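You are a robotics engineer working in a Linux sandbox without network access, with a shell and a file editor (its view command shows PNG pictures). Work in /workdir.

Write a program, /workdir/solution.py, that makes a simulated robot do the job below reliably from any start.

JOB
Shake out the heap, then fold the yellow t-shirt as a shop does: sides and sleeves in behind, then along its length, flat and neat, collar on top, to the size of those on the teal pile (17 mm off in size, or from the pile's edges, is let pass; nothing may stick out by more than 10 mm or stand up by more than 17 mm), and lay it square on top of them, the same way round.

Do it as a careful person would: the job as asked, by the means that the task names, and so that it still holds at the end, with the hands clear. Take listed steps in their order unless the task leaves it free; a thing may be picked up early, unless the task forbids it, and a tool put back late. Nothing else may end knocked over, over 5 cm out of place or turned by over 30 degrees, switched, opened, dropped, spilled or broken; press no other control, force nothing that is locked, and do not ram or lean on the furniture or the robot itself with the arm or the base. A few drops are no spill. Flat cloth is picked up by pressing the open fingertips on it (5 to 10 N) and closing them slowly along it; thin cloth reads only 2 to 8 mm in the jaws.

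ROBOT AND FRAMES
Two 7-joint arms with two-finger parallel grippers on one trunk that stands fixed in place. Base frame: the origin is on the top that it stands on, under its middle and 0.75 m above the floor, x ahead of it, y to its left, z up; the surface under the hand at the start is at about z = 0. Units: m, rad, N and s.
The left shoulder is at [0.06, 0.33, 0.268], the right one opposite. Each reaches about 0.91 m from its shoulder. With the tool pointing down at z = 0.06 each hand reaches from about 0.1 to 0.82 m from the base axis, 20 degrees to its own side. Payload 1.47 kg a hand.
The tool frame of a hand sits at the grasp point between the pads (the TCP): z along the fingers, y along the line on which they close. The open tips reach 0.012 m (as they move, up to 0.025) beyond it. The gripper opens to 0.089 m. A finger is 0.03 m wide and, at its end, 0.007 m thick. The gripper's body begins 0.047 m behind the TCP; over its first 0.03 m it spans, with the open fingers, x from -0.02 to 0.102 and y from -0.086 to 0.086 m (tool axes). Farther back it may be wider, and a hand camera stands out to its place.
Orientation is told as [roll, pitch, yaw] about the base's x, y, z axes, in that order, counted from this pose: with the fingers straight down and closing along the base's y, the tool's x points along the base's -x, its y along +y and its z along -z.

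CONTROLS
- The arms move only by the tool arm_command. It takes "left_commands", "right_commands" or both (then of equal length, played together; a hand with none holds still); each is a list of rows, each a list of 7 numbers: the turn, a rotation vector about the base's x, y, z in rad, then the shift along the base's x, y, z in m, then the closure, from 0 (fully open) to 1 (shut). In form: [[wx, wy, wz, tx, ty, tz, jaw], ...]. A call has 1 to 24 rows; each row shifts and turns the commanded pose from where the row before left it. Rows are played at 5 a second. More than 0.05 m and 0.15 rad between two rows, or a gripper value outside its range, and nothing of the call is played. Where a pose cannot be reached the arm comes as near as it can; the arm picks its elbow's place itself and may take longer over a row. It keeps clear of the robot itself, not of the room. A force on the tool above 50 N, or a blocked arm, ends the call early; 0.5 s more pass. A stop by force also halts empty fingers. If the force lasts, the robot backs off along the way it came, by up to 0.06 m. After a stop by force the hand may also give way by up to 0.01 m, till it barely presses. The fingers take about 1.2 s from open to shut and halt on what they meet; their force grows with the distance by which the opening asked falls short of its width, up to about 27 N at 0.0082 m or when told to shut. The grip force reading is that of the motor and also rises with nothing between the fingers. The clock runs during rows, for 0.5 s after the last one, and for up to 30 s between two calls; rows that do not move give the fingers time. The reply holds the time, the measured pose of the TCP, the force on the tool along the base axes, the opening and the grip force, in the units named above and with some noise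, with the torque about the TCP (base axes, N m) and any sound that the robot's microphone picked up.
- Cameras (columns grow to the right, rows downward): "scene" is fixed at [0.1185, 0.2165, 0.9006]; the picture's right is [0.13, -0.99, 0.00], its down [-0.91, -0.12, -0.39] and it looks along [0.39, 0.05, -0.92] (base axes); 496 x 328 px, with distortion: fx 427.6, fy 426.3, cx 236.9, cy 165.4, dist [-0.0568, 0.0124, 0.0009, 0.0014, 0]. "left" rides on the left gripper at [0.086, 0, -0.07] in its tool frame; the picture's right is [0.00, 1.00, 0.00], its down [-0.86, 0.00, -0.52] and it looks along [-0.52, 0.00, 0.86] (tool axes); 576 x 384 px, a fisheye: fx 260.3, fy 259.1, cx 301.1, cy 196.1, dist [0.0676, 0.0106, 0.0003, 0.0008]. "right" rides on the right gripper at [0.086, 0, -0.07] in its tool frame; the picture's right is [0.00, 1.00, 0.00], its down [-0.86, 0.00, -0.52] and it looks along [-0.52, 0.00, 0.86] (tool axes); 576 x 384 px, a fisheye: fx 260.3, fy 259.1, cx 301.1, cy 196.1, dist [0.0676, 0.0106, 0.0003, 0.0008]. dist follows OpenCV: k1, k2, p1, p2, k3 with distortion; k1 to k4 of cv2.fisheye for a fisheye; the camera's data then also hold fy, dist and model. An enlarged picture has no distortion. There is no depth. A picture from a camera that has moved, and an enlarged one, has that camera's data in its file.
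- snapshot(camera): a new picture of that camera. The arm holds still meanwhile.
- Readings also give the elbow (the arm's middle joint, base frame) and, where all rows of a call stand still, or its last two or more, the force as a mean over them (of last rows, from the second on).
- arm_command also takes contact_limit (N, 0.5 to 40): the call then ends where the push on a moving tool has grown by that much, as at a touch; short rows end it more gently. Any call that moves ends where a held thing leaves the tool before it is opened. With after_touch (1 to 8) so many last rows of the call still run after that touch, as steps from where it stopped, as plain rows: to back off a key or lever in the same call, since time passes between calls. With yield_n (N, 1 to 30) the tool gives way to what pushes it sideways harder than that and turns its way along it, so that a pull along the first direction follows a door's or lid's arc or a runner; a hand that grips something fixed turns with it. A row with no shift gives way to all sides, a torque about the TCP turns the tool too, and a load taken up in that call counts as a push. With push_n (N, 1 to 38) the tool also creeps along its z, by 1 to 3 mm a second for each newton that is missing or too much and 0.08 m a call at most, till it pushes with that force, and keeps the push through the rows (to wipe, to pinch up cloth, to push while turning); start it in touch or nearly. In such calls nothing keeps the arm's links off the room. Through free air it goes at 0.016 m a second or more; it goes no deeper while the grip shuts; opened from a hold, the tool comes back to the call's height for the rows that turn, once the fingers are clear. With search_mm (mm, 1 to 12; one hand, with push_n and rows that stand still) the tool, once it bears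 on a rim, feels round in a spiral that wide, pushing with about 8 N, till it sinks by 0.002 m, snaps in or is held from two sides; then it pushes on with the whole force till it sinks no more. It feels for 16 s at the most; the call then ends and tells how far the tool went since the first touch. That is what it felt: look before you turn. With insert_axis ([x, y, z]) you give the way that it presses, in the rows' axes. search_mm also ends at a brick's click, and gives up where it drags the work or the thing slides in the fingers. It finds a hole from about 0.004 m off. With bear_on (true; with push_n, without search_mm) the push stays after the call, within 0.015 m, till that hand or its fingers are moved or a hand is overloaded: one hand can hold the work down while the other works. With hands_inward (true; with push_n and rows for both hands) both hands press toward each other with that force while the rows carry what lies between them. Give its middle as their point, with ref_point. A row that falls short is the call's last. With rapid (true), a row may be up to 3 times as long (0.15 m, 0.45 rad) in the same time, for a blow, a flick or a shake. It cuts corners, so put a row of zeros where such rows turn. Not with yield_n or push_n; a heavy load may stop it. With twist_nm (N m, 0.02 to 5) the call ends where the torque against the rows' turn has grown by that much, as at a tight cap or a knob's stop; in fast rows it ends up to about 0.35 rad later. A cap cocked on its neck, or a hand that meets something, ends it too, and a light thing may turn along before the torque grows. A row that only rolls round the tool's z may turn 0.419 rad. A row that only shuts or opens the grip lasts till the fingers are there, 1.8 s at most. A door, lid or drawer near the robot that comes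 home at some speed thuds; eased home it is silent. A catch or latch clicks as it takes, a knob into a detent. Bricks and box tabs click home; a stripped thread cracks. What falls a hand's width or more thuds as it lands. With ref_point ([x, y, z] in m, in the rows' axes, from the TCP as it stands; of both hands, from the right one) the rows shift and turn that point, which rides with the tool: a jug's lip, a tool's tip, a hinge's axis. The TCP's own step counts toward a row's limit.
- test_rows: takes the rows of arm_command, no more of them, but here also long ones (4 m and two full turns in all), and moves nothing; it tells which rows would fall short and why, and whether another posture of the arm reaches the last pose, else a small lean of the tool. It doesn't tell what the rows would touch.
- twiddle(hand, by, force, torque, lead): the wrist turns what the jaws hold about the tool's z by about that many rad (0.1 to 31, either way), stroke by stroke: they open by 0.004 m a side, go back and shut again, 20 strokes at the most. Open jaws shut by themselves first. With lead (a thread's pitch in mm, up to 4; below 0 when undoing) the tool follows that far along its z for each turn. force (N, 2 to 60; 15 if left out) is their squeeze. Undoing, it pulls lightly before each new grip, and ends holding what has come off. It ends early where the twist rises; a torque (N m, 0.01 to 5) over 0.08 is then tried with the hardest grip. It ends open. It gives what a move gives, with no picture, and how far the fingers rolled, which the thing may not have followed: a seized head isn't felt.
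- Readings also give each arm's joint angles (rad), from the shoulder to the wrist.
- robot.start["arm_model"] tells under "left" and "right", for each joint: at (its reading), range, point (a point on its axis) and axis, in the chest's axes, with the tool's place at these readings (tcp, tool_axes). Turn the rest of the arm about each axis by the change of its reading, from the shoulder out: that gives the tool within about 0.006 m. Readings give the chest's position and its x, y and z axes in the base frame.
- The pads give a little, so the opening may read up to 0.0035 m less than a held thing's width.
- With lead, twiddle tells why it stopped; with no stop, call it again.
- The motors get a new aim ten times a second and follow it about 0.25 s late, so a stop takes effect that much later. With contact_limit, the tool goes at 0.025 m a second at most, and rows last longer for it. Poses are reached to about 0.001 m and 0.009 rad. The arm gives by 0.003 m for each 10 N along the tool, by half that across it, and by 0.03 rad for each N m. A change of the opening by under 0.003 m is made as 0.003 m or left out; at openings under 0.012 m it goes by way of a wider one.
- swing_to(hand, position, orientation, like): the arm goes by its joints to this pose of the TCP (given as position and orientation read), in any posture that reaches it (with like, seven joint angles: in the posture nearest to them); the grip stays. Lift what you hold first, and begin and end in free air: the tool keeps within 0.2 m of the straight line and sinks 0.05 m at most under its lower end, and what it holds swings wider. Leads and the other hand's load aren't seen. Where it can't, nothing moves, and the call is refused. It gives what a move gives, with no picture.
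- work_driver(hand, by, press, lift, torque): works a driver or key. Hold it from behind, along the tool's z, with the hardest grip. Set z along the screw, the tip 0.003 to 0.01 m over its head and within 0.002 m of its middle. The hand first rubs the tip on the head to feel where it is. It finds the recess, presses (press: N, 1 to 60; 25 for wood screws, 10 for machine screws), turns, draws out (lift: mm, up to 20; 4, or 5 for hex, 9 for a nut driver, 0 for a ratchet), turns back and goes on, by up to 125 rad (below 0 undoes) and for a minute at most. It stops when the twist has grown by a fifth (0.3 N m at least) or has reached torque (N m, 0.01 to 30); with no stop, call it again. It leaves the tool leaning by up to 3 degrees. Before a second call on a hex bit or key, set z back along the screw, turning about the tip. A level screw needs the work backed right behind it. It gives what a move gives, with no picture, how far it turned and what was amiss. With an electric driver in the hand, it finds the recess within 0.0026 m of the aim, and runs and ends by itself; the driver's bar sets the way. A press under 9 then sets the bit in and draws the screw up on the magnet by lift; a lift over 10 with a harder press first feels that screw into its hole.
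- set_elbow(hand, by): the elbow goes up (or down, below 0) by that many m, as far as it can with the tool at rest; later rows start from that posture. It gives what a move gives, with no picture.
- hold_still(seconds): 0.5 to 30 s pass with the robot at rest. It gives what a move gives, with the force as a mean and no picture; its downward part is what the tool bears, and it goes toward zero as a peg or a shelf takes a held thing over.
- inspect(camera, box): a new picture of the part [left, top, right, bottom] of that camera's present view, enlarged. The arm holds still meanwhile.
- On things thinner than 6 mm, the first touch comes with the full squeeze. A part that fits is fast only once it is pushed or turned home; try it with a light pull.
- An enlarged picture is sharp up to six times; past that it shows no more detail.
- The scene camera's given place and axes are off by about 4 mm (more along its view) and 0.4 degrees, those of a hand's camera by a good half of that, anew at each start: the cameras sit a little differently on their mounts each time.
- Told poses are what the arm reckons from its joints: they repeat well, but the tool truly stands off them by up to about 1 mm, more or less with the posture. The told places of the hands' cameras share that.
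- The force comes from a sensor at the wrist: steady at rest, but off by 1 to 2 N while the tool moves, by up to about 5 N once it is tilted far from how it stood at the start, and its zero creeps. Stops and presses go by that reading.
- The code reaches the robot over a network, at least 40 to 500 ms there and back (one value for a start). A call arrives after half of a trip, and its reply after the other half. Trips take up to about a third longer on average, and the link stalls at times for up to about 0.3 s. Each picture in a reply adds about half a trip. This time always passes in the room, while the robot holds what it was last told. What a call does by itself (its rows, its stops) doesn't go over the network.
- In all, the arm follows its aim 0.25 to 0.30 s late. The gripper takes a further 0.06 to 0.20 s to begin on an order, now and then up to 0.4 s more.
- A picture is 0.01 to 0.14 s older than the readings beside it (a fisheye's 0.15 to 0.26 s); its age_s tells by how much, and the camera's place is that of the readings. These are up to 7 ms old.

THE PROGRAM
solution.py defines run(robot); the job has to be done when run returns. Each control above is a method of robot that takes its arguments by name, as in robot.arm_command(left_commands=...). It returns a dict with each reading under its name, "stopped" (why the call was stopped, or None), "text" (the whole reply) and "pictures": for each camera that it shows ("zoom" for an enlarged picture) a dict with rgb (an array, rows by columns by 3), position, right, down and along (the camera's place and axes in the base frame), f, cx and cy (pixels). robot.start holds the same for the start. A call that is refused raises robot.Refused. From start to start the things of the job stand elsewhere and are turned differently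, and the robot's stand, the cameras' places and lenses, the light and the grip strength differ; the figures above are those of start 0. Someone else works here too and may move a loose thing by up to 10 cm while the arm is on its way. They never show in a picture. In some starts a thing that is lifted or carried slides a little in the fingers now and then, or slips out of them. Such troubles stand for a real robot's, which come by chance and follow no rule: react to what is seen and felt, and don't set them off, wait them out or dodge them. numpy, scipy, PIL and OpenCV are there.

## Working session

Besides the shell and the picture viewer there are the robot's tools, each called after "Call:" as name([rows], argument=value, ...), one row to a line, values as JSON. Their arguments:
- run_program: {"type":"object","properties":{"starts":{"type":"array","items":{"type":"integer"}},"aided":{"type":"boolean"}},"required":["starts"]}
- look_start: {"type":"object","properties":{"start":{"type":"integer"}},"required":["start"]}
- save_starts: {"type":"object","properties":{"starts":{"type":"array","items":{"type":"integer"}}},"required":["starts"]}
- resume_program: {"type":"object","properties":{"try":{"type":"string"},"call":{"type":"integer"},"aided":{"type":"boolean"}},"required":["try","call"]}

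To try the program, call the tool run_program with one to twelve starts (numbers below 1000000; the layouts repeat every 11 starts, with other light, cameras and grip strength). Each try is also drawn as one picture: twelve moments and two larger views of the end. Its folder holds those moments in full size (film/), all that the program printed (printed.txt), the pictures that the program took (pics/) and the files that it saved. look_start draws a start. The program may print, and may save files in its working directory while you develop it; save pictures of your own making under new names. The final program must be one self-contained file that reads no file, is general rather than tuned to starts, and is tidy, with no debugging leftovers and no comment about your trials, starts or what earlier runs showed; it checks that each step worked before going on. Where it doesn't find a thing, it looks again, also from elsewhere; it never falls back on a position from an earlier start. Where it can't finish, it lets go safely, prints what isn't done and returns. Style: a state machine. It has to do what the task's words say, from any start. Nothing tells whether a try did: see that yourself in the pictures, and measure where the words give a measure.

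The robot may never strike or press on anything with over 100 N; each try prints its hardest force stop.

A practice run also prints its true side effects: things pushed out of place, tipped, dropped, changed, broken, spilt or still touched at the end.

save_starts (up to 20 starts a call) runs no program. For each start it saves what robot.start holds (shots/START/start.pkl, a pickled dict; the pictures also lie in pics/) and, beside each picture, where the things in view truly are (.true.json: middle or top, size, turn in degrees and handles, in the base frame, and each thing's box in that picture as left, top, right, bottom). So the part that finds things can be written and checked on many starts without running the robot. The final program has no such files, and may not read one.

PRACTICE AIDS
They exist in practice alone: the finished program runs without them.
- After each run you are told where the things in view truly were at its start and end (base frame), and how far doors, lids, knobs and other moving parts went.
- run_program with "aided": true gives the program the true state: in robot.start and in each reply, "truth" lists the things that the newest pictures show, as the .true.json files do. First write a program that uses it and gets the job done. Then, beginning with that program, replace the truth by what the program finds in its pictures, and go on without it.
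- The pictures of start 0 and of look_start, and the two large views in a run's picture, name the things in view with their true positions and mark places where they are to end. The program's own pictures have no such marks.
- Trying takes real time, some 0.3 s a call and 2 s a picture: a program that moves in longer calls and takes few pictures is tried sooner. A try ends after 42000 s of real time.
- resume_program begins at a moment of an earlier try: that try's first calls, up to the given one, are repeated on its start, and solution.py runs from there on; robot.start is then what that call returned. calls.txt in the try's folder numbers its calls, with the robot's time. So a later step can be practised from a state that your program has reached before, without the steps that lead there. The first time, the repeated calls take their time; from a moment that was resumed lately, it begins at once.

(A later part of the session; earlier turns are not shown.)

```bash
cd /workdir; cat dev/parts/0_head.py dev/parts/4_run.py
```

```text
"""Shake out a heaped t-shirt, fold it as a shop does and lay it on the pile.

The shirt stays face up throughout, and its own weight makes the folds:

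    FIND_PILE    measure the teal pile
    SHAKE_OUT    take the heap by its two farthest corners, stretch, shake and lay it down
    LAY_FLAT     hang it by the hem corners and lay it out with the collar away from the robot
    FOLD_SIDES   hang it by one fold line and lay it out and back, so both sides end up behind
    FOLD_LENGTH  hang the strip by its middle and lay it on the pile with the collar on top
    INSPECT      measure the result against the pile
    NUDGE        push in a side that has spread too far
    PAT          press down what stands up

Every state looks at the shirt first, and goes back to an earlier state if the step before it
has not worked. These states lead back from a bad fold, a slip or a shirt that lies face down:

    UNFOLD       hang a badly folded shirt by its neck and shake it open
    DRAW_OUT     hang the shirt by one tip and trail it over the table, the opposite corner last
    SPAN         shake it out by these two ends, which lays it down doubled along a diagonal
    OPEN_OUT     shake it out by the two sleeves that then stand out
"""
from contextlib import suppress
from dataclasses import dataclass, replace
from enum import Enum

import cv2
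import numpy as np
from scipy.spatial.transform import Rotation

HANDS = ('left', 'right')
SIDES = (('left', 1), ('right', -1))
SHOULDER = {'left': np.array([0.06, 0.33, 0.268]), 'right': np.array([0.06, -0.33, 0.268])}
TABLE = (-0.04, 0.74, -0.70, 0.52)  # the part of the top that is searched: x from, to, y from, to
WALL = 0.69                         # the arms stay short of this x, and under the shelf above it
TIP = 0.025                         # from the TCP to the shut fingertips
OPEN = 0.089


class Mishap(Exception):
    """A step has not gone as planned; the shirt has to be looked at anew."""


# ---------------------------------------------------------------- plane geometry

def norm(v):
    return np.linalg.norm(v, axis=-1)


def unit(v):
    return np.asarray(v, float) / (norm(v) + 1e-12)


def left_of(v):
    return np.array([-v[1], v[0]])


def angle(v):
    return float(np.arctan2(v[1], v[0]))


def heading(a):
    return np.array([np.cos(a), np.sin(a)])


def wrap(a, about=0.0, period=2 * np.pi):
    return about + (a - about + period / 2) % period - period / 2


@dataclass
class Axes:
    """A frame on the table; its coordinates are (along, to the left)."""
    origin: np.ndarray
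    up: np.ndarray

    def local(self, points):
        return (points - self.origin) @ np.c_[self.up, left_of(self.up)]

    def point(self, along, across=0.0):
        return self.origin + along * self.up + across * left_of(self.up)


# ---------------------------------------------------------------- the state machine

State = Enum('State', 'FIND_PILE SHAKE_OUT LAY_FLAT FOLD_SIDES FOLD_LENGTH INSPECT NUDGE PAT '
                      'UNFOLD DRAW_OUT SPAN OPEN_OUT DONE')
# The elbows' swivels, left and right, from which the arms keep apart through each state.
SWIVELS = {State.SHAKE_OUT: (-1.4, -0.3), State.LAY_FLAT: (-0.2, -0.75), State.FOLD_SIDES: (0.1, -0.3),
           State.PAT: (0.3, -0.3), State.UNFOLD: (-0.4, 0.0), State.SPAN: (-0.3, -0.55),
           State.OPEN_OUT: (-0.3, -0.3)}
LOOKOUTS = (('left', (0.3, 0.2)), ('right', (0.35, -0.3)), ('left', (0.4, 0.0)), ('right', (0.3, -0.55)),
            ('left', (0.4, 0.35)))
OFF_LIMIT, STICK_OUT_LIMIT, STAND_UP_LIMIT = 0.017, 0.010, 0.017
DOUBT = 0.004        # a measure must be past its limit by this much for the shirt to be folded anew
LAST_RESTART = 750   # s; after this the shirt is no longer unfolded to begin anew
LAST_STEP = 1250     # s; after this no step is begun
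MOST_MISHAPS, MOST_KNOCKS, MOST_TOUCHES = 12, 3, 8
MOST_TRIES = 3       # a state that fails so often in a row is left, and the shirt is drawn out anew
FLAT = 0.033         # a shirt that is nowhere thicker than this needs no patting
OVER_EDGES = ((0.11, 0), (0, -0.095), (-0.11, 0), (0, 0.095))   # places from which each edge shows true


def in_line(span):
    return [(k * span, 0) for k in (-1, 0, 1)]


@dataclass
class Sight:
    """The shirt as last seen, and the middle of its print if that shows."""
    views: list
    shirt: Patch
    chest: np.ndarray


class Job:
    """Each state is a method that looks, acts and returns the next state."""

    def __init__(self, robot):
        self.arms = Arms(robot)
        self.first_views = [View(robot.start, hand, self.arms.casts[hand]) for hand in HANDS]
        self.lies = None      # axes about in the shirt's middle, towards its collar
        self.sight = None     # valid until the shirt is touched
        self.doubted = None   # where the shirt lay when it last seemed to have been moved
        self.shakes = 0       # how often it has been shaken out since it was last spanned
        self.pile, self.pile_top = None, 0.0
        self.result = None    # the folded shirt as last inspected
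        self.touches = []     # the states that have tidied it since it was laid down
        self.state, self.faults = State.FIND_PILE, []

    def run(self):
        steps = {State.FIND_PILE: self.find_pile, State.SHAKE_OUT: self.shake_out,
                 State.LAY_FLAT: self.lay_flat, State.FOLD_SIDES: self.fold_sides,
                 State.FOLD_LENGTH: self.fold_length, State.INSPECT: self.inspect,
                 State.NUDGE: self.nudge, State.PAT: self.pat, State.UNFOLD: self.unfold,
                 State.DRAW_OUT: self.draw_out, State.SPAN: self.span, State.OPEN_OUT: self.open_out}
        mishaps = tries = 0
        while self.state is not State.DONE:
            if mishaps > MOST_MISHAPS or self.arms.knocks > MOST_KNOCKS or self.arms.time > LAST_STEP:
                self.faults = [f'the shirt is not folded and on the pile; it got as far as {self.state.name}']
                break
            try:
                following = steps[self.state]()
            except Mishap as mishap:
                print(f'{self.state.name}: {mishap}')
                mishaps, tries = mishaps + 1, tries + 1
                following = self.recover(tries)
            if following is not self.state:
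                self.state, tries = following, 0
        self.let_go()
        print('Not done: ' + '; '.join(self.faults) if self.faults else 'The shirt lies folded on the pile.')

    def recover(self, tries):
        """Get the shirt out of the hands after a mishap, and choose the state to go on with."""
        holders = self.arms.holders()
        if len(holders) == 1:
            with suppress(Mishap):
                make_way(self.arms, holders[0])
                return self.trail(holders[0], dict(SIDES)[holders[0]])
        self.let_go()
        if self.state in (State.INSPECT, State.NUDGE, State.PAT):
            return State.INSPECT
        return self.state if tries < MOST_TRIES or self.state is State.FIND_PILE else State.DRAW_OUT

    def start_over(self, sight):
        """A second shake mends small faults of a shirt that lies face up; else it is drawn out."""
        return State.SHAKE_OUT if sight.chest is not None and self.shakes < 2 else State.DRAW_OUT

    def let_go(self):
        """Lay down what the hands hold, and take them out of the way."""
        self.sight = None
        for move in (self.arms.set_down, self.arms.release, self.arms.park):
            with suppress(Mishap):
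                move()

    def may_restart(self):
        return self.arms.time < LAST_RESTART

    # ------------------------------------------------------------ looking

    def take_views(self, hand, spots, z, yaw):
        views = []
        for spot in spots:
            self.arms.travel({hand: cleared(hand, camera_pose(spot, z, yaw))})
            self.arms.rest()
            views.append(self.arms.view(hand))
        if len(views) > 1:
            level(views)
        return views

    def views_wide(self, y):
        y = np.clip(y, -0.42, 0.25)
        hand = 'left' if y > -0.1 else 'right'
        return self.take_views(hand, [(0.37, y + k) for k in (0.15, 0, -0.15)], 0.43, -1.5 * np.pi)

    def views_close(self, axes, places, base=0.0):
        spots = [axes.point(*place) for place in places]
        return self.take_views('left', spots, base + 0.305, angle(axes.up) - 1.5 * np.pi)

    def search(self, colour):
        """About where the cloth of this colour lies, looking from one place after another."""
        def largest(views):
            patches = [find_patch([view], Grid(*TABLE, 0.004), 0.02, colour) for view in views]
            return max(filter(None, patches), key=lambda patch: patch.area, default=None)

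        patch = largest(self.first_views)
        for hand, spot in LOOKOUTS:
            if patch and patch.area > 0.012:
                return patch.centre
            self.first_views = []
            self.arms.park()
            patch = largest(self.take_views(hand, [spot], 0.4, -1.5 * np.pi))
        raise Mishap('nothing of that colour is in sight')

    def behold(self, views, z):
        shirt = find_patch(views, Grid(*TABLE), z, yellowness)
        return shirt and Sight(views, shirt, find_print(views, shirt, z))

    def look(self, z=0.004, places=None):
        """The whole shirt: from close above these places if given, else or failing that from higher up."""
        for attempt in range(4):
            self.arms.park(SWIVELS.get(self.state, AT_EASE))
            if self.sight is None:
                base = self.ground(self.lies.origin)
                if places and attempt < 2 and self.lies.origin[1] > -0.3:
                    views = self.views_close(self.lies, places, base)
                else:
                    views = self.views_wide(self.lies.origin[1])
                self.sight = self.behold(views, base + z)
            seen, self.sight = self.sight, None
            self.lies = Axes(seen.shirt.centre if seen else self.search(yellowness), self.lies.up)
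            if seen and seen.shirt.whole:
                self.sight = seen
                return seen
        raise Mishap('the shirt cannot be seen in full')

    def measure_pile(self, near):
        for _ in range(4):
            self.arms.park()
            views = self.views_close(near, in_line(0.06), 0.04)
            grid = Grid.around(near.origin, 0.24, 0.0015)
            patch = find_patch(views, grid, 0.03, tealness, 0.02)
            if patch is None:
                near = Axes(self.search(tealness), near.up)
                continue
            middle = Grid.around(patch.centre, 0.06, 0.0015)
            top = float(np.median(heights(views, middle, 0, 0.12)))
            pile = fit_pile(find_patch(views, grid, top - 0.01, tealness, 0.01))
            if patch.whole and norm(pile.axes.origin - near.origin) < 0.03 and pile.axes.up @ near.up > 0.7:
                # A folded shirt's rounded edges and soft top reach a little beyond what is measured.
                self.pile = replace(pile, length=pile.length + 0.007, width=pile.width + 0.005)
                self.pile_top = top + 0.005
                return
            near = pile.axes
        raise Mishap('the pile cannot be measured')

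    def beyond_pile(self, points):
        """How far points lie outside the pile's edges; below zero inside them."""
        return (np.abs(self.pile.axes.local(points)) - self.pile.size / 2).max(-1)

    def ground(self, points, margin=0.0):
        return self.pile_top * (self.beyond_pile(points) < margin)

    def clear_of_pile(self, line, along=0.0, across=0.0):
        """A line to let go at, shifted if the pile is in the way of cloth that reaches this far from it."""
        reach = line.point(along, across) - line.origin
        way = unit(reach)
        half = np.abs(self.pile.axes.local(self.pile.axes.origin + way)) @ self.pile.size / 2
        room = (self.pile.axes.origin - line.origin) @ way - half
        return Axes(line.origin - np.clip(norm(reach) - room, 0, 0.1) * way, line.up)

    # ------------------------------------------------------------ taking hold

    def has_moved(self, grips):
        """Whether the cloth round the hovering hands differs from the last sight of it."""
        shirt = self.sight.shirt
        if self.doubted is not None and norm(shirt.centre - self.doubted) < 0.005:
            return False
        outer, inner = cv2.dilate(shirt.mask, disc(7)) > 0, cv2.erode(shirt.mask, disc(7)) > 0
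        for hand, at in grips.items():
            score, seen = fuse([self.arms.view(hand)], shirt.grid, at[Z] + 0.004, yellowness)
            wrong = shirt.grid.points(seen & np.where(score > 0, ~outer, inner))
            if np.sum(norm(wrong - at[XY]) < 0.045) * shirt.grid.cell ** 2 > 0.0004:
                self.doubted = shirt.centre
                return True
        return False

    def grasp(self, grips):
        if any(out_of_reach(hand, at) for hand, at in grips.items()):
            raise Mishap('the place to pinch is out of reach')
        self.first_views = []
        self.arms.travel({hand: alter(at, shift=(0, 0, 0.11)) for hand, at in grips.items()}, 0.08)
        if self.has_moved(grips):
            raise Mishap('the shirt has been moved')
        self.sight = None
        self.arms.pinch(grips)

    def take(self, grips, depth=0.0, splay=0.0):
        self.grasp(grips)
        return Hold(self.arms, grips, lambda points: self.ground(points, 0.022) + depth, depth, splay)

    def grips_at_tips(self, sight, choose=None):
        """Grips at two tips of the outline: as chosen, else the sleeves' ends, else the farthest."""
        outline = sight.shirt.outline
        outline = outline[np.abs(self.beyond_pile(outline)) > 0.025]
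        if len(outline) < 20:
            raise Mishap('the shirt has no edge that can be pinched')
        hem = None if choose else find_hem(sight.shirt, sight.chest)
        tips = sleeve_ends(outline, hem) if hem else (choose or diameter)(outline)
        tips = tips if (tips[0] - tips[1]) @ heading(1.25) > 0 else tips[::-1]
        return tip_grips(*(np.r_[tip, self.ground(tip)] for tip in tips))

    def shake_by(self, grips):
        goal = self.clear_of_pile(SHAKEN, across=0.165)
        hold = self.take(grips)
        self.lies = Axes(goal.point(-0.15), goal.up)
        self.shakes += 1
        shake_out(hold, goal)
        self.arms.release()

    def trail(self, hand, side):
        self.lies = Axes(np.array([LANE_X, np.mean(LANES[hand])]), heading(0))
        trail(self.arms, hand, side)
        self.arms.release()
        return State.SPAN

    # ------------------------------------------------------------ the states

    def find_pile(self):
        self.arms.move({hand: alter(at, z=0.24, shift=(-0.02, 0, 0)) for hand, at in self.arms.at.items()})
        self.measure_pile(Axes(self.search(tealness), heading(0)))
        self.lies = Axes(self.search(yellowness), heading(0))
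        return State.SHAKE_OUT

    def shake_out(self):
        self.shake_by(self.grips_at_tips(self.look(places=in_line(0.07) if self.first_views else None)))
        return State.LAY_FLAT

    def lay_flat(self):
        sight = self.look()
        hem = find_hem(sight.shirt, sight.chest)
        goal = self.clear_of_pile(SPREAD, across=0.165)
        if hem is None or hem.axes.up @ goal.up < -0.2:
            return self.start_over(sight)
        line = Axes(hem.axes.point(0.013), hem.axes.up)
        hold = self.take(crosswise(line, hem.width / 2 - 0.018, PRESS_Z, 0.042))
        self.lies = Axes(goal.point(0.2), goal.up)
        lay_flat(hold, goal)
        self.arms.release()
        return State.FOLD_SIDES

    def fold_sides(self):
        sight = self.look()
        spread = fit_spread(sight.shirt, sight.chest)
        if spread is None:
            return self.start_over(sight)
        if spread.axes.up @ SPREAD.up < 0.85:
            return State.LAY_FLAT
        # The strip is made narrow, most of all at the hem, since its folds roll outwards as it hangs.
        top_width, hem_width, gap = self.pile.width - 0.008, self.pile.width - 0.028, 0.04
        at_top, at_hem = top_width / 2 - 0.007, hem_width / 2 - 0.006
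        shoulder = spread.axes.point(spread.ends([at_top])[0, 1] - 0.017, at_top)
        hem = spread.axes.point(spread.ends([at_hem])[0, 0] + 0.014, at_hem)
        goal = self.clear_of_pile(STRIP, along=-0.045)
        hold = self.take(lengthwise(shoulder, hem, gap), depth=ridge(gap))
        self.lies = Axes(goal.point(at_top), left_of(goal.up))
        fold_sides(hold, goal, top_width, hem_width)
        self.arms.release()
        return State.FOLD_LENGTH

    def fold_length(self):
        self.measure_pile(self.pile.axes)
        sight = self.look(0.008, in_line(0.135))
        if self.beyond_pile(self.lies.origin) < 0.02:
            return State.INSPECT
        strip = fit_box(sight.shirt, self.lies.up)
        if not is_strip(strip, sight.chest, self.pile) and self.may_restart():
            return State.UNFOLD if strip.fill > 0.75 else State.DRAW_OUT
        panel, gap = self.pile.length - 0.014, 0.064
        line, width = strip.across(strip.length / 2 - panel)
        # The right fold is the looser one, so it is pinched farther in.
        line = Axes(line.point(0, 0.002), line.up)
        hold = self.take(crosswise(line, width / 2 - 0.018, PRESS_Z + 0.0015, gap, SPLAY), splay=0.55)
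        self.lies, self.touches = self.pile.axes, []
        goal = Axes(self.lies.point(self.pile.length / 2 - 0.001), self.lies.up)
        fold_onto(hold, goal, panel - ridge(gap), self.pile_top)
        self.arms.release(0.04, np.r_[-0.03 * goal.up, 0.02])
        return State.INSPECT

    def inspect(self):
        self.lies = self.pile.axes
        self.result = result = Result(self.look(0.002, OVER_EDGES), self.pile, self.pile_top)
        self.faults = result.faults()
        spare = MOST_TOUCHES - len(self.touches)
        if result.on_pile() and spare > 0:
            # A nudge arches the top, so it is followed by a pat if need be.
            high = result.peak > FLAT or State.PAT not in self.touches
            if result.bulges() and spare > 1 and not (high and self.touches[-1:] == [State.NUDGE]):
                return State.NUDGE
            if high and self.touches[-2:] != [State.PAT] * 2:
                return State.PAT
        if not result.faults(DOUBT) or not self.may_restart():
            return State.DONE
        print('INSPECT: ' + '; '.join(self.faults))
        return State.UNFOLD

    def nudge(self):
        axes, edge = self.pile.axes, self.pile.width / 2
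        depth = 0.02 + 0.003 * self.touches.count(State.NUDGE)
        self.touch()
        for sign, along, beyond in self.result.bulges():
            self.arms.park()
            nudge(self.arms, sign, Axes(axes.point(along), axes.up), edge + beyond + 0.015, edge - depth,
                  self.pile_top)
        return State.INSPECT

    def pat(self):
        spots = self.result.bumps([] if State.PAT in self.touches else self.result.fold_corners())
        self.touch()
        self.arms.park(SWIVELS[self.state])
        pat(self.arms, spots, self.pile.axes.up, self.pile_top)
        return State.INSPECT

    def touch(self):
        self.sight = None
        self.touches.append(self.state)

    def unfold(self):
        sight = self.look(0.012, in_line(0.09))
        box, half, gap = fit_box(sight.shirt, self.lies.up), 0.058, 0.036
        line = box.shoulders(0.004, half)
        grips = crosswise(line, half, self.ground(box.axes.origin) + PRESS_Z, gap, 0.2)
        goal = self.clear_of_pile(SPREAD, across=0.165)
        hold = self.take(grips, depth=ridge(gap), splay=0.25)
        self.lies = Axes(goal.point(0.2), goal.up)
        unfold(hold, goal)
        self.arms.release()
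        return State.LAY_FLAT

    def draw_out(self):
        sight = self.look()
        grips = self.grips_at_tips(sight)
        hand, sign = SIDES[int(grips['right'][1] < 0.05 and not out_of_reach('right', grips['right']))]
        make_way(self.arms, hand)
        self.grasp({hand: grips[hand]})
        # The tip's change of sides turns over a shirt that does not show its print.
        return self.trail(hand, -sign if sight.chest is None else sign)

    def span(self):
        self.shake_by(self.grips_at_tips(self.look(), diameter))
        self.shakes = 0
        return State.OPEN_OUT

    def open_out(self):
        self.shake_by(self.grips_at_tips(self.look(), doubled_sleeves))
        return State.LAY_FLAT


def is_strip(box, chest, pile):
    return (chest is not None and box.axes.local(chest)[0] > 0 and box.fill > 0.8
            and np.all(np.abs(box.size - pile.size * [2, 1]) < [0.06, 0.03]))


class Result:
    """The folded shirt on the pile, held against the job's measures."""

    def __init__(self, sight, pile, pile_top):
        self.sight, self.pile, self.pile_top = sight, pile, pile_top
        self.box = fit_box(sight.shirt, pile.axes.up)
        self.outline = pile.axes.local(sight.shirt.outline)
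        self.off_edges = np.abs(np.abs([self.outline.min(0), self.outline.max(0)]) - pile.size / 2).max()
        self.points, self.thickness = relief(sight.views, sight.shirt, pile_top)
        self.usual, self.peak = np.percentile(self.thickness, (50, 99))

    def on_pile(self):
        return self.off_edges < 2.5 * OFF_LIMIT

    def bulges(self):
        """Each side that is too wide: its sign, where along the pile, and by how much."""
        along, across = self.outline.T
        found = []
        for sign, stick_out in zip((-1, 1), self.box.stick_out()):
            beyond = sign * across - self.pile.width / 2
            most = beyond.max()
            wide = self.box.width > self.pile.width + 0.011
            if most > 0.012 or (most > 0.004 and wide) or (most > 0 and stick_out > 0.009):
                found.append((sign, np.clip(along[beyond > most - 0.004].mean(), -0.04, 0.055), most))
        return found

    def fold_corners(self):
        """Where the hands have let go of the fold, which leaves it arched."""
        along = max(self.outline[:, 0].min() + 0.02, 0.018 - self.pile.length / 2)
        return [self.pile.axes.point(along, sign * (self.pile.width / 2 - 0.03)) for sign in (-1, 1)]

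    def bumps(self, given):
        """The given places and the highest others, a pat's breadth apart and inside the pile's edges."""
        left, spots, inner = self.thickness.copy(), list(given), self.pile.size / 2 - [0.022, 0.03]
        for spot in given:
            left[norm(self.points - spot) < 0.03] = 0
        while left.max() > FLAT - 0.004 and len(spots) < 9:
            spot = self.points[left.argmax()]
            left[norm(self.points - spot) < 0.04] = 0
            spots.append(self.pile.axes.point(*np.clip(self.pile.axes.local(spot), -inner, inner)))
        return spots

    def faults(self, margin=0.0):
        sight, pile, box = self.sight, self.pile, self.box
        teal = find_patch(sight.views, sight.shirt.grid, self.pile_top - 0.015, tealness, 0.0005)
        shift = (np.abs(pile.axes.local(teal.outline)) - pile.size / 2).max() if teal else 0
        measures = (('its size is off', np.abs(box.size - pile.size).max(), OFF_LIMIT),
                    ("it is off the pile's edges", self.off_edges, OFF_LIMIT),
                    ('the pile has been moved', shift, OFF_LIMIT),
                    ('a part sticks out', max(box.stick_out()), STICK_OUT_LIMIT),
                    ('a part stands up', self.peak - self.usual, STAND_UP_LIMIT))
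        faults = [f'{what} by {1000 * value:.0f} mm' for what, value, limit in measures
                  if value > limit + margin]
        chest = find_print(sight.views[2:3], sight.shirt, self.pile_top + self.usual, 0.4)
        if chest is None or box.axes.local(chest)[0] > 0:
            faults.append('its front does not lie on top the right way round')
        return faults


def run(robot):
    Job(robot).run()
```

```bash
cd /workdir; cat dev/parts/2_move.py dev/parts/3_job.py
```

```text
# ---------------------------------------------------------------- hand poses
# A pose is a vector: the shut fingertips' x, y, z, the yaw, the lean of the fingers from straight
# down (x and y part, in rad) and the opening. At yaw 0 the jaws close along y.

XY, XYZ, Z, YAW, LEAN, TURNS, GAP = slice(2), slice(3), 2, 3, slice(4, 6), slice(3, 6), 6
DOWN = np.diag([-1.0, 1.0, -1.0])
WAITING = {'left': (0.47, 0.20), 'right': (0.46, -0.42)}   # where the hands wait between steps
AT_EASE = (0.3, 0.0)                                       # the swivels of the left and right elbow
# Balls round the gripper, its camera and the wrist: x, y, z from the fingertips, and the radius.
BALLS = np.array([[0, 0.068, -0.085, 0.02], [0, -0.068, -0.085, 0.02], [0.084, 0, -0.095, 0.022],
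                  [0, 0, -0.11, 0.042], [0, 0, -0.17, 0.045], [0, 0, -0.23, 0.045],
                  [0, 0, -0.29, 0.048]])


def pose(xy, z, yaw, lean=(0.0, 0.0), gap=0.0):
    return np.array([xy[0], xy[1], z, yaw, lean[0], lean[1], gap], float)


def alter(base, z=None, yaw=None, lean=None, gap=None, shift=(0, 0, 0)):
    new = base.copy()
    for index, value in ((Z, z), (YAW, yaw), (LEAN, lean), (GAP, gap)):
        if value is not None:
            new[index] = value
    new[XYZ] += shift
    return new


def frames(yaw, leans):
    """The tool's axes, as columns, for one lean or for many."""
    tilt = Rotation.from_rotvec(np.asarray(leans) @ [[0, -1, 0], [1, 0, 0]])
    return (tilt * Rotation.from_rotvec([0, 0, yaw])).as_matrix() @ DOWN


def frame(at):
    return frames(at[YAW], at[LEAN])


def tool_axes(reply, hand):
    return Rotation.from_euler('xyz', reply[hand + '_orientation']).as_matrix() @ DOWN


def azimuth(hand, xy):
    return angle(xy - SHOULDER[hand][XY])


def camera_pose(xy, z, yaw):
    """The pose that puts the hand's camera there, with its free sight centred straight down."""
    at = pose((0, 0), 0, yaw, -0.26 * heading(yaw), OPEN)
    return alter(at, shift=[*xy, z] - frame(at) @ [0.086, 0, -0.07 - TIP])


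def pressing(at, gap, reached, row):
    """A row that orders this gap while the jaws have reached another. The fingers swing forward as
    they shut, so the hand rises to keep the press even; a slight twist keeps the row from waiting."""
    rise = 0.008 * norm(at[LEAN]) - 0.055 + np.sqrt(0.055 ** 2 - (reached / 2 - 0.009) ** 2)
    return alter(at, yaw=at[YAW] + 0.01 * (row % 2), gap=gap, shift=(0, 0, rise))


def balls(hand, at, leans):
    """The middles and radii of the balls round the hand; the last one is the forearm's end."""
    axes = frames(at[YAW], leans)
    fingers = axes[:, :, 2]
    wrist = at[XYZ] - 0.272 * fingers
    home = SHOULDER[hand] - wrist
    home -= fingers * np.sum(home * fingers, 1)[:, None]
    forearm = wrist + 0.076 * home / (norm(home)[:, None] + 1e-9)
    middles = at[XYZ] + np.einsum('nij,kj->nki', axes, BALLS[:, :3])
    return np.concatenate([middles, forearm[:, None]], 1), np.r_[BALLS[:, 3], 0.05]


def bare_table(points):
    return 0.0


def strain(hand, at, leans, other=None, floor=bare_table):
    """For each lean, by how far the hand intrudes on the room or lies out of the arm's reach.

    The floor tells, for points on the table, the height that the hand has to stay above."""
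    def outside(*parts):
        return np.hypot(*(np.maximum(part, 0) for part in parts))

    middles, radii = balls(hand, at, leans)
    x, y, z = np.moveaxis(middles, -1, 0)
    pole = np.array([-0.02, 0.0])
    room = [WALL - 0.012 - x, z - floor(middles[..., XY]) - 0.008,
            outside(WALL - 0.24 - x, 0.58 - z) - 0.02,
            norm(middles[..., XY] - pole) - 0.035, outside(np.hypot(x, y) - 0.05, z - 0.09) - 0.01]
    room += [outside(norm(middles[..., XY] - s[XY]), z - 0.28) - 0.08 for s in SHOULDER.values()]
    if other is not None:
        others, sizes = balls(HANDS[hand == 'left'], other, other[None, LEAN])
        room.append((norm(middles[:, :, None] - others[0]) - sizes).min(-1) - 0.015)
    arm, pole = middles[:, -1] - SHOULDER[hand], pole - SHOULDER[hand][XY]
    share = np.clip(arm[:, XY] @ pole / norm(arm[:, XY]) ** 2, 0, 1)
    excess = [(radii - np.min(room, 0)).max(1), norm(arm) - 0.625, 0.2 - norm(arm),
              0.085 - norm(pole - share[:, None] * arm[:, XY])]
    return np.maximum(excess, 0).sum(0)


def out_of_reach(hand, at):
    return bool(strain(hand, at, at[None, LEAN])[0] > 0.025)


def cleared(hand, at, axis=None, other=None, stiffness=3.0, floor=bare_table):
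    """The pose, leaned as little as clears the room; a lean across the axis costs more."""
    bearing = azimuth(hand, at[XY] - 0.2 * frame(at)[XY, 2])
    at = alter(at, yaw=np.clip(at[YAW], min(bearing, 0.45) - 5.8, bearing - 0.45))
    if strain(hand, at, at[None, LEAN], other, floor)[0] == 0:
        return at
    axis = heading(bearing) if axis is None else axis
    best = np.zeros(2)
    for step, count in ((0.12, 11), (0.025, 5)):
        tries = best + step * (np.argwhere(np.ones((2 * count + 1,) * 2)) - count)
        leans = at[LEAN] + tries @ [axis, left_of(axis)]
        cost = (200 * strain(hand, at, leans, other, floor) + tries ** 2 @ [1, stiffness]
                + 10 * (norm(leans) > 1.5))
        best, lean = tries[cost.argmin()], leans[cost.argmin()]
    return alter(at, lean=lean)


def joints_for(start, hand, tcp, axes, guess):
    """Joint angles near a guess that reach a tool pose, the third joint staying as guessed."""
    model = start['arm_model'][hand]
    angles, free = np.array(guess, float), [0, 1, 3, 4, 5, 6]
    for _ in range(25):
        turn, shift, lines = np.eye(3), np.array(start['chest position']), []
        for change, point, axis in zip(angles - model['at'], model['point'], model['axis']):
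            lines.append((turn @ point + shift, turn @ axis))
            step = Rotation.from_rotvec(change * unit(axis)).as_matrix()
            turn, shift = turn @ step, shift + turn @ (point - step @ point)
        now = turn @ model['tcp'] + shift
        error = np.r_[tcp - now, Rotation.from_matrix(axes @ model['tool_axes'] @ turn.T).as_rotvec()]
        rates = np.array([np.r_[np.cross(axis, now - point), axis] for point, axis in lines])[free]
        angles[free] += np.clip(np.linalg.solve(rates @ rates.T + 1e-4 * np.eye(6), rates @ error),
                                -0.3, 0.3)
    return angles


def both_cleared(poses, axis, stiffness, floor=bare_table):
    left = cleared('left', poses['left'], axis, None, stiffness, floor)
    right = cleared('right', poses['right'], axis, left, stiffness, floor)
    return {'left': cleared('left', left, axis, right, stiffness, floor), 'right': right}


# ---------------------------------------------------------------- the arms

class Arms:
    """Moves both hands along straight legs between poses, and pinches cloth with them."""
    LEAST_HOLD = 0.001

    def __init__(self, robot):
        self.robot, self.reply = robot, robot.start
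        self.casts = {hand: colour_cast(View(robot.start, hand)) for hand in HANDS}
        self.knocks, self.wary = 0, False   # after a knock the hands feel their way until they are parked
        self.at = {}
        for hand, sign in SIDES:
            near = sign * self.reply[hand + '_joint angles'][6] - np.pi
            near += azimuth(hand, np.array(self.reply[hand + '_position'][:2]))
            self.at[hand] = self.measured(hand, pose((0, 0), 0, near, gap=self.gap(hand)))

    @property
    def time(self):
        return self.reply['time']

    def gap(self, hand):
        return self.reply[hand + '_finger_gap']

    def measured(self, hand, like):
        axes = tool_axes(self.reply, hand)
        tip = self.reply[hand + '_position'] + TIP * axes[:, 2]
        lean = unit(axes[XY, 2]) * np.arccos(np.clip(-axes[2, 2], -1, 1))
        yaw = -angle(frames(0, lean).T @ axes[:, 0])
        return pose(tip, tip[Z], wrap(yaw, like[YAW]), lean, like[GAP])

    def rest(self):
        self.reply = self.robot.hold_still(seconds=0.5)

    def view(self, camera):
        pictures = self.robot.snapshot(camera=camera)['pictures']
        return View({**self.reply, 'pictures': pictures}, camera, self.casts[camera])

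    def _track(self, legs, stride, turn):
        """Poses of both hands, one pair a row; a leg may ask for a least number of 'rows'."""
        track = [self.at]
        for leg in legs:
            start = track[-1]
            change = {hand: leg.get(hand, start[hand]) - start[hand] for hand in HANDS}
            rows = max(max((norm(d[XYZ]) + TIP * norm(d[LEAN])) / stride,
                           max(norm(d[TURNS]), abs(d[YAW]) + 0.5 * norm(d[LEAN])) / turn)
                       for d in change.values())
            rows = int(np.ceil(max(rows, leg.get('rows', 1))))
            track += [{hand: start[hand] + change[hand] * row / rows for hand in HANDS}
                      for row in range(1, rows + 1)]
        return track[1:]

    def _play(self, track, hands, options):
        commands = {}
        for hand in hands:
            poses = [self.at[hand]] + [row[hand] for row in track]
            axes = [frame(at) for at in poses]
            tcp = [at[XYZ] - TIP * r[:, 2] for at, r in zip(poses, axes)]
            commands[hand + '_commands'] = [
                np.r_[Rotation.from_matrix(axes[k] @ axes[k - 1].T).as_rotvec(), tcp[k] - tcp[k - 1],
                      np.clip(1 - poses[k][GAP] / OPEN, 0, 1)].tolist() for k in range(1, len(poses))]
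        try:
            self.reply = self.robot.arm_command(**commands, **options)
        except self.robot.Refused as refusal:
            raise Mishap(f'a move was refused: {refusal}') from None

    def move(self, *legs, stride=0.045, contact_limit=None):
        """Follow the legs; with a contact limit, only as far as a touch."""
        rapid = stride > 0.045 and not self.wary
        options = {'rapid': True} if rapid else {}
        if contact_limit or self.wary:
            options['contact_limit'] = contact_limit or 20.0
        hands = [hand for hand in HANDS if any(hand in leg for leg in legs)]
        todo = self._track(legs, stride, 0.33 if rapid else 0.135)
        for row in todo:
            for hand in hands:
                at = row[hand]
                if at[Z] > 0.02 and strain(hand, at, at[None, LEAN])[0] > 0.008:
                    row[hand] = cleared(hand, at)
        setbacks = 0
        while todo:
            todo = self._track(todo, *((0.14, 0.42) if rapid else (0.0485, 0.145)))
            part, todo = todo[:24], todo[24:]
            self._play(part, hands, options)
            now = {hand: self.measured(hand, part[-1][hand]) for hand in HANDS}
            misses = [max(norm((row[h] - now[h])[XYZ]) + 0.1 * norm((row[h] - now[h])[TURNS])
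                          for h in hands) for row in part]
            stopped = self.reply['stopped']
            if not stopped and misses[-1] < 0.014:
                self.at = part[-1]
                continue
            self.at = {**self.at, **{hand: now[hand] for hand in hands}}
            if stopped and 'left the tool' not in stopped:
                if contact_limit:
                    return
                self.knocks, self.wary = self.knocks + 1, True
            setbacks += 1
            if stopped or setbacks > 3:
                raise Mishap(stopped or 'an arm cannot reach its way')
            todo = part[min(int(np.argmin(misses)) + 1, len(part) - 1):] + todo

    def travel(self, poses, stride=0.09):
        """Go through free air, rising clear of the cloth first."""
        risen = {hand: alter(at, z=max(at[Z], 0.11)) for hand, at in self.at.items()}
        self.move(risen, poses, stride=stride)

    def unwind(self, hand, swivel):
        """Set the elbow anew, by small swings that leave the tool in its place."""
        at, axes = self.at[hand], frame(self.at[hand])
        tcp = at[XYZ] - TIP * axes[:, 2]
        angles = np.array(self.reply[hand + '_joint angles'])
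        steps = int(abs(swivel - angles[2]) / 0.42 + 0.7)
        try:
            for third in np.linspace(angles[2], swivel, steps + 1)[1:]:
                angles[[0, 2]] += (third - angles[2]) * np.array([-1, 1])
                angles = joints_for(self.robot.start, hand, tcp, axes, angles)
                self.reply = self.robot.swing_to(
                    hand=hand, position=tcp.tolist(), like=angles.tolist(),
                    orientation=Rotation.from_matrix(axes @ DOWN).as_euler('xyz').tolist())
                if self.reply['stopped']:
                    raise Mishap(self.reply['stopped'])
        except self.robot.Refused:
            pass
        finally:
            self.at = {**self.at, hand: self.measured(hand, at)}

    def park(self, swivels=AT_EASE):
        # A wrist that is bent backwards may flip over unless it first bends forwards on the spot.
        bent_back = {hand: alter(at, z=max(at[Z], 0.13), lean=(0, 0)) for hand, at in self.at.items()
                     if self.reply[hand + '_joint angles'][5] < 0.1}
        if bent_back:
            self.move(bent_back)
        self.travel({hand: cleared(hand, pose(WAITING[hand], 0.17, at[YAW], gap=OPEN))
                     for hand, at in self.at.items()})
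        self.wary = False
        for hand, swivel in zip(HANDS, swivels):
            self.unwind(hand, swivel)

    def pinch(self, grips):
        """Set the open fingertips on the cloth and shut them along it."""
        legs = [{hand: pressing(at, share * at[GAP], min(1.0, share + 0.2) * at[GAP], row)
                 for hand, at in grips.items()}
                for row, share in enumerate((1, 1, 0.8, 0.6, 0.4, 0.2, 0, 0, 0))]
        self.move({hand: alter(at, shift=(0, 0, 0.025)) for hand, at in grips.items()},
                  {**legs[0], 'rows': 2}, *legs[1:])
        if any(self.gap(hand) < self.LEAST_HOLD for hand in grips):
            raise Mishap('a pinch has missed the cloth')

    def shut_hands(self):
        return {hand: at for hand, at in self.at.items() if at[GAP] < OPEN - 0.001}

    def holders(self):
        """The hands from which cloth hangs."""
        return [hand for hand, at in self.at.items()
                if at[GAP] < self.LEAST_HOLD and at[Z] > 0.06 and self.gap(hand) > self.LEAST_HOLD / 2]

    def set_down(self):
        """Bring down cloth that hangs from a hand, drawing it out over the free part of the table."""
        if any(at[Z] > 0.15 for at in self.shut_hands().values()):
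            middle = (self.at['left'] + self.at['right']) / 2
            shift = np.r_[[0.5, -0.22] - middle[XY], 0]
            lowered = {hand: alter(at, z=0.07, lean=at[LEAN] - middle[LEAN], shift=shift)
                       for hand, at in self.at.items()}
            self.move(both_cleared(lowered, heading(0), 3.0))

    def release(self, gap=0.025, sweep=None):
        """Open a little and draw the fingers back along themselves, after a sweep if given."""
        opened = {hand: alter(at, gap=max(at[GAP], gap)) for hand, at in self.shut_hands().items()}
        if not opened:
            return
        legs = [{hand: alter(at, yaw=at[YAW] + 0.01 * (row % 2)) for hand, at in opened.items()}
                for row in range(1, 5)]
        if sweep is not None:
            opened = {hand: alter(at, shift=sweep) for hand, at in opened.items()}
            legs.append({**opened, 'rows': 4})
        back = {hand: alter(at, shift=[0, 0, 0.01] - 0.05 * frame(at)[:, 2])
                for hand, at in opened.items()}
        self.move(*legs, {**back, 'rows': 3})


class Hold:
    """Cloth that both hands have pinched, carried by the line between them.

    The line runs along the top of the pinched ridge, which lies `depth` inside the jaws."""

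    def __init__(self, arms, grips, floor, depth=0.0, splay=0.0):
        self.arms, self.grips, self.depth, self.splay = arms, grips, depth, splay
        across = grips['left'][XY] - grips['right'][XY]
        self.half = norm(across) / 2
        self.start = Axes(grips['right'][XY] + across / 2, -left_of(unit(across)))
        self.line, self.floor = None, floor

    def _poses(self, line):
        x, y, bearing, z, lean, slant = line
        axes = Axes(np.array([x, y]), heading(bearing))
        poses = {hand: pose(axes.point(0, sign * self.half), z + sign * slant,
                            self.grips[hand][YAW] + bearing - angle(self.start.up),
                            lean * axes.up - sign * self.splay * left_of(axes.up))
                 for hand, sign in SIDES}
        poses = both_cleared(poses, axes.up, 1.5 if self.splay else 3.0, self.floor)
        return {hand: alter(at, shift=self.depth * frame(at)[:, 2]) for hand, at in poses.items()}

    def carry(self, *stops, stride=0.045):
        """Go from stop to stop: axes, the place along them, the height, the fingers' lean along
        them and, if any, by how much the left hand is higher than the middle."""
        legs = []
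        if self.line is None:
            legs.append({hand: alter(at, gap=0, shift=(0, 0, 0.035)) for hand, at in self.grips.items()})
            self.line = np.r_[self.start.origin, angle(self.start.up),
                              self.grips['left'][Z] + 0.035 + self.depth, 0, 0]
        for axes, along, z, lean, *slant in stops:
            line = np.r_[axes.point(along), wrap(angle(axes.up), self.line[2]), z, lean, slant or 0]
            parts = int(abs(line[2] - self.line[2]) / 0.38) + 1
            legs += [self._poses(way) for way in np.linspace(self.line, line, parts + 1)[1:]]
            self.line = line
        self.arms.move(*legs, stride=stride)
        self.check()

    def check(self):
        if any(self.arms.gap(hand) < Arms.LEAST_HOLD / 2 for hand in HANDS):
            raise Mishap('the cloth has slipped out of a hand')

    def tauten(self, widest, pull=1.3):
        """Part the hands step by step until the cloth pulls with this force, well below a pinch's hold."""
        arms, across = self.arms, np.r_[left_of(heading(self.line[2])), 0]

        def tension():
            return np.subtract(arms.reply['right_force'], arms.reply['left_force']) @ across / 2

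        arms.rest()
        taut = tension() + pull
        for _ in range(24):
            missing = taut - tension()
            if missing < 0.1 or self.half > widest:
                return
            step = np.clip(0.013 * missing, 0.003, 0.018) * across
            wider = {hand: alter(arms.at[hand], shift=sign * step) for hand, sign in SIDES}
            arms.move(wider, {**wider, 'rows': 3}, contact_limit=2.5)
            self.half = (arms.at['left'] - arms.at['right'])[XYZ] @ across / 2
            self.check()


# ---------------------------------------------------------------- the steps

PRESS_Z = 0.0005   # fingertips at this height press on flat cloth with 5 to 10 N
SPLAY = 0.16       # hands that pinch close together lean apart by this much
# The lines at which the hands let go of the shirt, clear of the pile and within both arms' reach.
SHAKEN = Axes(np.array([0.62, -0.27]), heading(0.0))
SPREAD = Axes(np.array([0.245, -0.29]), heading(0.2))
STRIP = Axes(np.array([0.375, -0.11]), heading(-0.52))
# A single hand trails the shirt along this x, between these y at its left and right.
LANE_X, LANES = 0.48, {'left': (0.38, -0.17), 'right': (0.13, -0.5)}


def ridge(gap):
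    """How deep in the jaws the top of a ridge lies that was pinched up from this opening."""
    return gap / 2 - 0.004


def crosswise(axes, half, z, gap, splay=0.0):
    """Grips on both sides of the axes' origin whose jaws close along the axes."""
    yaw = wrap(angle(axes.up)) - 1.5 * np.pi
    grips = {hand: pose(axes.point(0, sign * half), z, yaw, -sign * splay * left_of(axes.up), gap)
             for hand, sign in SIDES}
    return both_cleared(grips, left_of(axes.up), 100)


def lengthwise(left, right, gap):
    """Grips on a line whose jaws close across it."""
    line = unit(left - right)
    grips = {'left': pose(left, PRESS_Z, angle(line) - 2 * np.pi, gap=gap),
             'right': pose(right, PRESS_Z, angle(line) - np.pi, gap=gap)}
    return both_cleared(grips, line, 100)


def tip_grips(left, right):
    """Grips just inside two opposite tips of a heap, each given as x, y and the height under it."""
    across = unit((left - right)[XY])
    jaws = heading(angle(across) + 0.25)
    lean = 0.4 * left_of(jaws) * np.sign(left_of(jaws) @ (right - SHOULDER['right'])[XY])
    left = pose(left[XY] - 0.012 * across, left[Z] + PRESS_Z, angle(across) - np.pi, gap=0.042)
    right = pose(right[XY] + 0.012 * across, right[Z] + PRESS_Z, angle(jaws) - 1.5 * np.pi, lean, 0.05)
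    return {'left': cleared('left', left, across, None, 100),
            'right': cleared('right', right, left_of(jaws), None, 100)}


def shake(hold, *stop):
    axes, along, z, lean = stop
    hold.carry(*((axes, along + sway, z, lean) for sway in (0.03, -0.03, 0.03, -0.03)), stride=0.07)


def shake_out(hold, goal):
    """Stretch the heap between the hands, shake it and lay it down moving away from the robot."""
    start = hold.start
    halfway = Axes((start.origin + [0.38, 0.0]) / 2, heading(angle(start.up) / 2))
    aloft = (Axes(np.array([0.37, np.clip(start.origin[1], -0.2, 0.03)]), goal.up), 0, 0.39, 0.3)
    hold.half = max(min(hold.half - 0.02, 0.2), 0.09)
    hold.carry((start, 0, 0.1, -0.1), (halfway, 0, 0.26, 0), aloft)
    hold.tauten(0.275)
    hold.carry(aloft, (goal, -0.29, 0.41, 0.2))
    shake(hold, goal, -0.29, 0.41, 0.2)
    hold.carry((goal, -0.32, 0.34, 0.1), (goal, -0.27, 0.29, 0.15), (goal, -0.12, 0.12, 0.2),
               (goal, -0.01, 0.025, 0.25), (goal, 0, 0.012, 0.3))


def lay_flat(hold, goal):
    """Hang the shirt by its hem and lay it down, collar first, moving towards the robot."""
    hold.carry((goal, 0.22, 0.25, 0.6), (goal, 0.33, 0.42, 1.15), (goal, 0.39, 0.445, 1.35),
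               *[(goal, 0.4, 0.445, 1.35)] * 3)
    hold.carry((goal, 0.385, 0.41, 1.3), (goal, 0.33, 0.35, 1.1), (goal, 0.2, 0.215, 0.7),
               (goal, 0.06, 0.07, 0.4), (goal, 0.015, 0.022, 0.3), (goal, 0, 0.009, 0.3))


def fold_sides(hold, goal, top_width, hem_width):
    """Hang the shirt by one fold line; lay the far side down, then the front back over it."""
    def askew(along, by):
        return Axes(goal.point(along), heading(angle(goal.up) - by / hold.half)), 0

    reach = (top_width + hem_width) / 2 + 0.005
    slant, turn = (top_width - hem_width) / 2, reach - 0.025
    hold.half += 0.005
    hold.carry((goal, 0.02, 0.2, 0.2), (goal, 0, 0.37, 0.4))
    hold.half += 0.012
    hold.carry(*[(goal, 0, 0.38, 0.4)] * 3)
    hold.carry(*((*askew(2 * reach - z, 2 * slant), z, 0.3) for z in (0.355, 0.27)),
               (*askew(2 * reach - turn, slant), turn, 0.3, slant),
               (goal, reach - 0.033, reach - 0.043, 0.35, slant),
               (goal, 0.44 * reach, 0.55 * reach, 0.5, slant / 2), (goal, 0.02, 0.045, 0.6),
               (goal, 0, 0.012 + 0.82 * hold.depth, 0.6))


def fold_onto(hold, goal, hanging, top):
    """Hang the strip by its middle and lay it, ends first, on a pile whose far edge is the goal."""
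    def over(along):
        # The way runs a little aslant, against the skew that the unequal side folds give the strip.
        return Axes(goal.point(along, -0.04 * (along + 0.1)), goal.up), 0

    start, touch = hold.start, top + hanging
    hold.half += 0.005
    hold.carry((start, 0.02, 0.12, 0), (start, 0.03, touch + 0.025, 0), (*over(0.033), touch + 0.025, 0))
    hold.carry((*over(0.008), touch + 0.02, 0), (*over(-0.047), touch - 0.04, 0), stride=0.016)
    hold.splay, hold.floor = SPLAY, lambda points: top + 0.015
    hold.carry(*((*over(-share * hanging), top + 0.008 + rise * hanging, -0.2 * share)
                 for share, rise in ((0.7, 0.47), (0.9, 0.25), (1.02, 0.06))))


def standing(at, z, inward=(0, 0)):
    """The pose with the fingers' lowest corner at this height and their inner side at its place."""
    axes, half = frame(at), np.array([0.015, at[GAP] / 2 + 0.007])
    reach = np.abs(inward @ axes[XY, :2]) @ half - 0.012 * (inward @ axes[XY, 2])
    return alter(at, z=z + np.abs(axes[Z, :2]) @ half, shift=np.r_[-reach * np.array(inward), 0])


def nudge(arms, sign, axes, outside, inside, top):
    """Push the left (+1) or right (-1) edge in, from one distance from the axes to the other.

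    The fingers lean over the edge, so that its fold cannot give way upwards."""
    outward = sign * left_of(axes.up)

    def fingers(along, across, z=top + 0.0075):
        at = pose(axes.point(along, sign * across), top, angle(axes.up) - np.pi + sign * np.pi / 2,
                  0.2 * outward, 0.04)
        return {'left': standing(cleared('left', at, outward, None, 100), z, -outward)}

    legs = []
    for along in (-0.018, 0, 0.018):
        loose, tight = fingers(along, outside), fingers(along, inside)
        legs += [loose, {**tight, 'rows': 4}, tight, {**loose, 'rows': 2}]
    arms.travel(fingers(-0.018, outside, top + 0.085))
    arms.move(*legs, fingers(0.018, outside, top + 0.085))


def pat(arms, spots, up, top):
    """Press lightly on each of these spots of a folded shirt."""
    def fingers(spot):
        # The wrist leans away from the other arm's shoulder.
        shoulder = SHOULDER['left'][XY] - spot
        lean = np.clip((0.22 - norm(shoulder)) / 0.2, 0, 0.3)
        at = pose(spot, top, angle(up) - np.pi, lean * unit(shoulder), 0.026 - 0.05 * lean)
        return standing(cleared('right', at), top + 0.011)

    spots = sorted(spots, key=lambda spot: -norm(SHOULDER['left'][XY] - spot))
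    downs = [fingers(spot) for spot in spots]
    aside = cleared('left', alter(arms.at['left'], shift=(0.03, 0.17, 0)))
    arms.travel({'left': aside, 'right': alter(downs[0], z=0.14)})
    legs = []
    for at in downs:
        over, near = ({'right': alter(at, shift=(0, 0, rise))} for rise in (0.045, 0.012))
        legs += [over, near, {'right': at, 'rows': 2}, {'right': at}, over]
    arms.move(*legs)


def make_way(arms, hand):
    """Take the other hand out to its own side."""
    other, sign = SIDES[hand == 'left']
    place = 0.42, LANES[other][sign < 0] + 0.04 * sign
    arms.travel({other: cleared(other, pose(place, 0.2, arms.at[other][YAW], gap=OPEN))})


def trail(arms, hand, side):
    """Lift the shirt in one hand and draw it out over the table to the left (+1) or right (-1)."""
    def over(share, z):
        place = LANE_X - 0.1 * z, start + share * (end - start)
        return {hand: cleared(hand, pose(place, z, at[YAW]))}

    at, (start, end) = arms.at[hand], LANES[hand][::-side]
    arms.move({hand: cleared(hand, alter(at, z=max(at[Z], 0.3)))}, over(0, 0.44))
    arms.move(over(0.55, 0.13), over(0.75, 0.035), over(1, 0.015))


def unfold(hold, goal):
    """Hang a folded shirt by its neck, shake it open and lay it down moving away from the robot."""
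    start = hold.start
    halfway = Axes(np.array([0.35, -0.12]), unit(start.up + goal.up))
    hold.carry((start, -0.05, 0.18, 0.1), (halfway, 0, 0.4, 0.4), (goal, 0.11, 0.47, 0.8))
    shake(hold, goal, 0.11, 0.47, 0.8)
    shake(hold, goal, 0.11, 0.47, 0.8)
    hold.carry((goal, 0.03, 0.43, 0.5), (goal, 0.06, 0.38, 0.4), (goal, 0.27, 0.15, 0.3),
               (goal, 0.39, 0.03, 0.3), (goal, 0.4, 0.015, 0.3))
```

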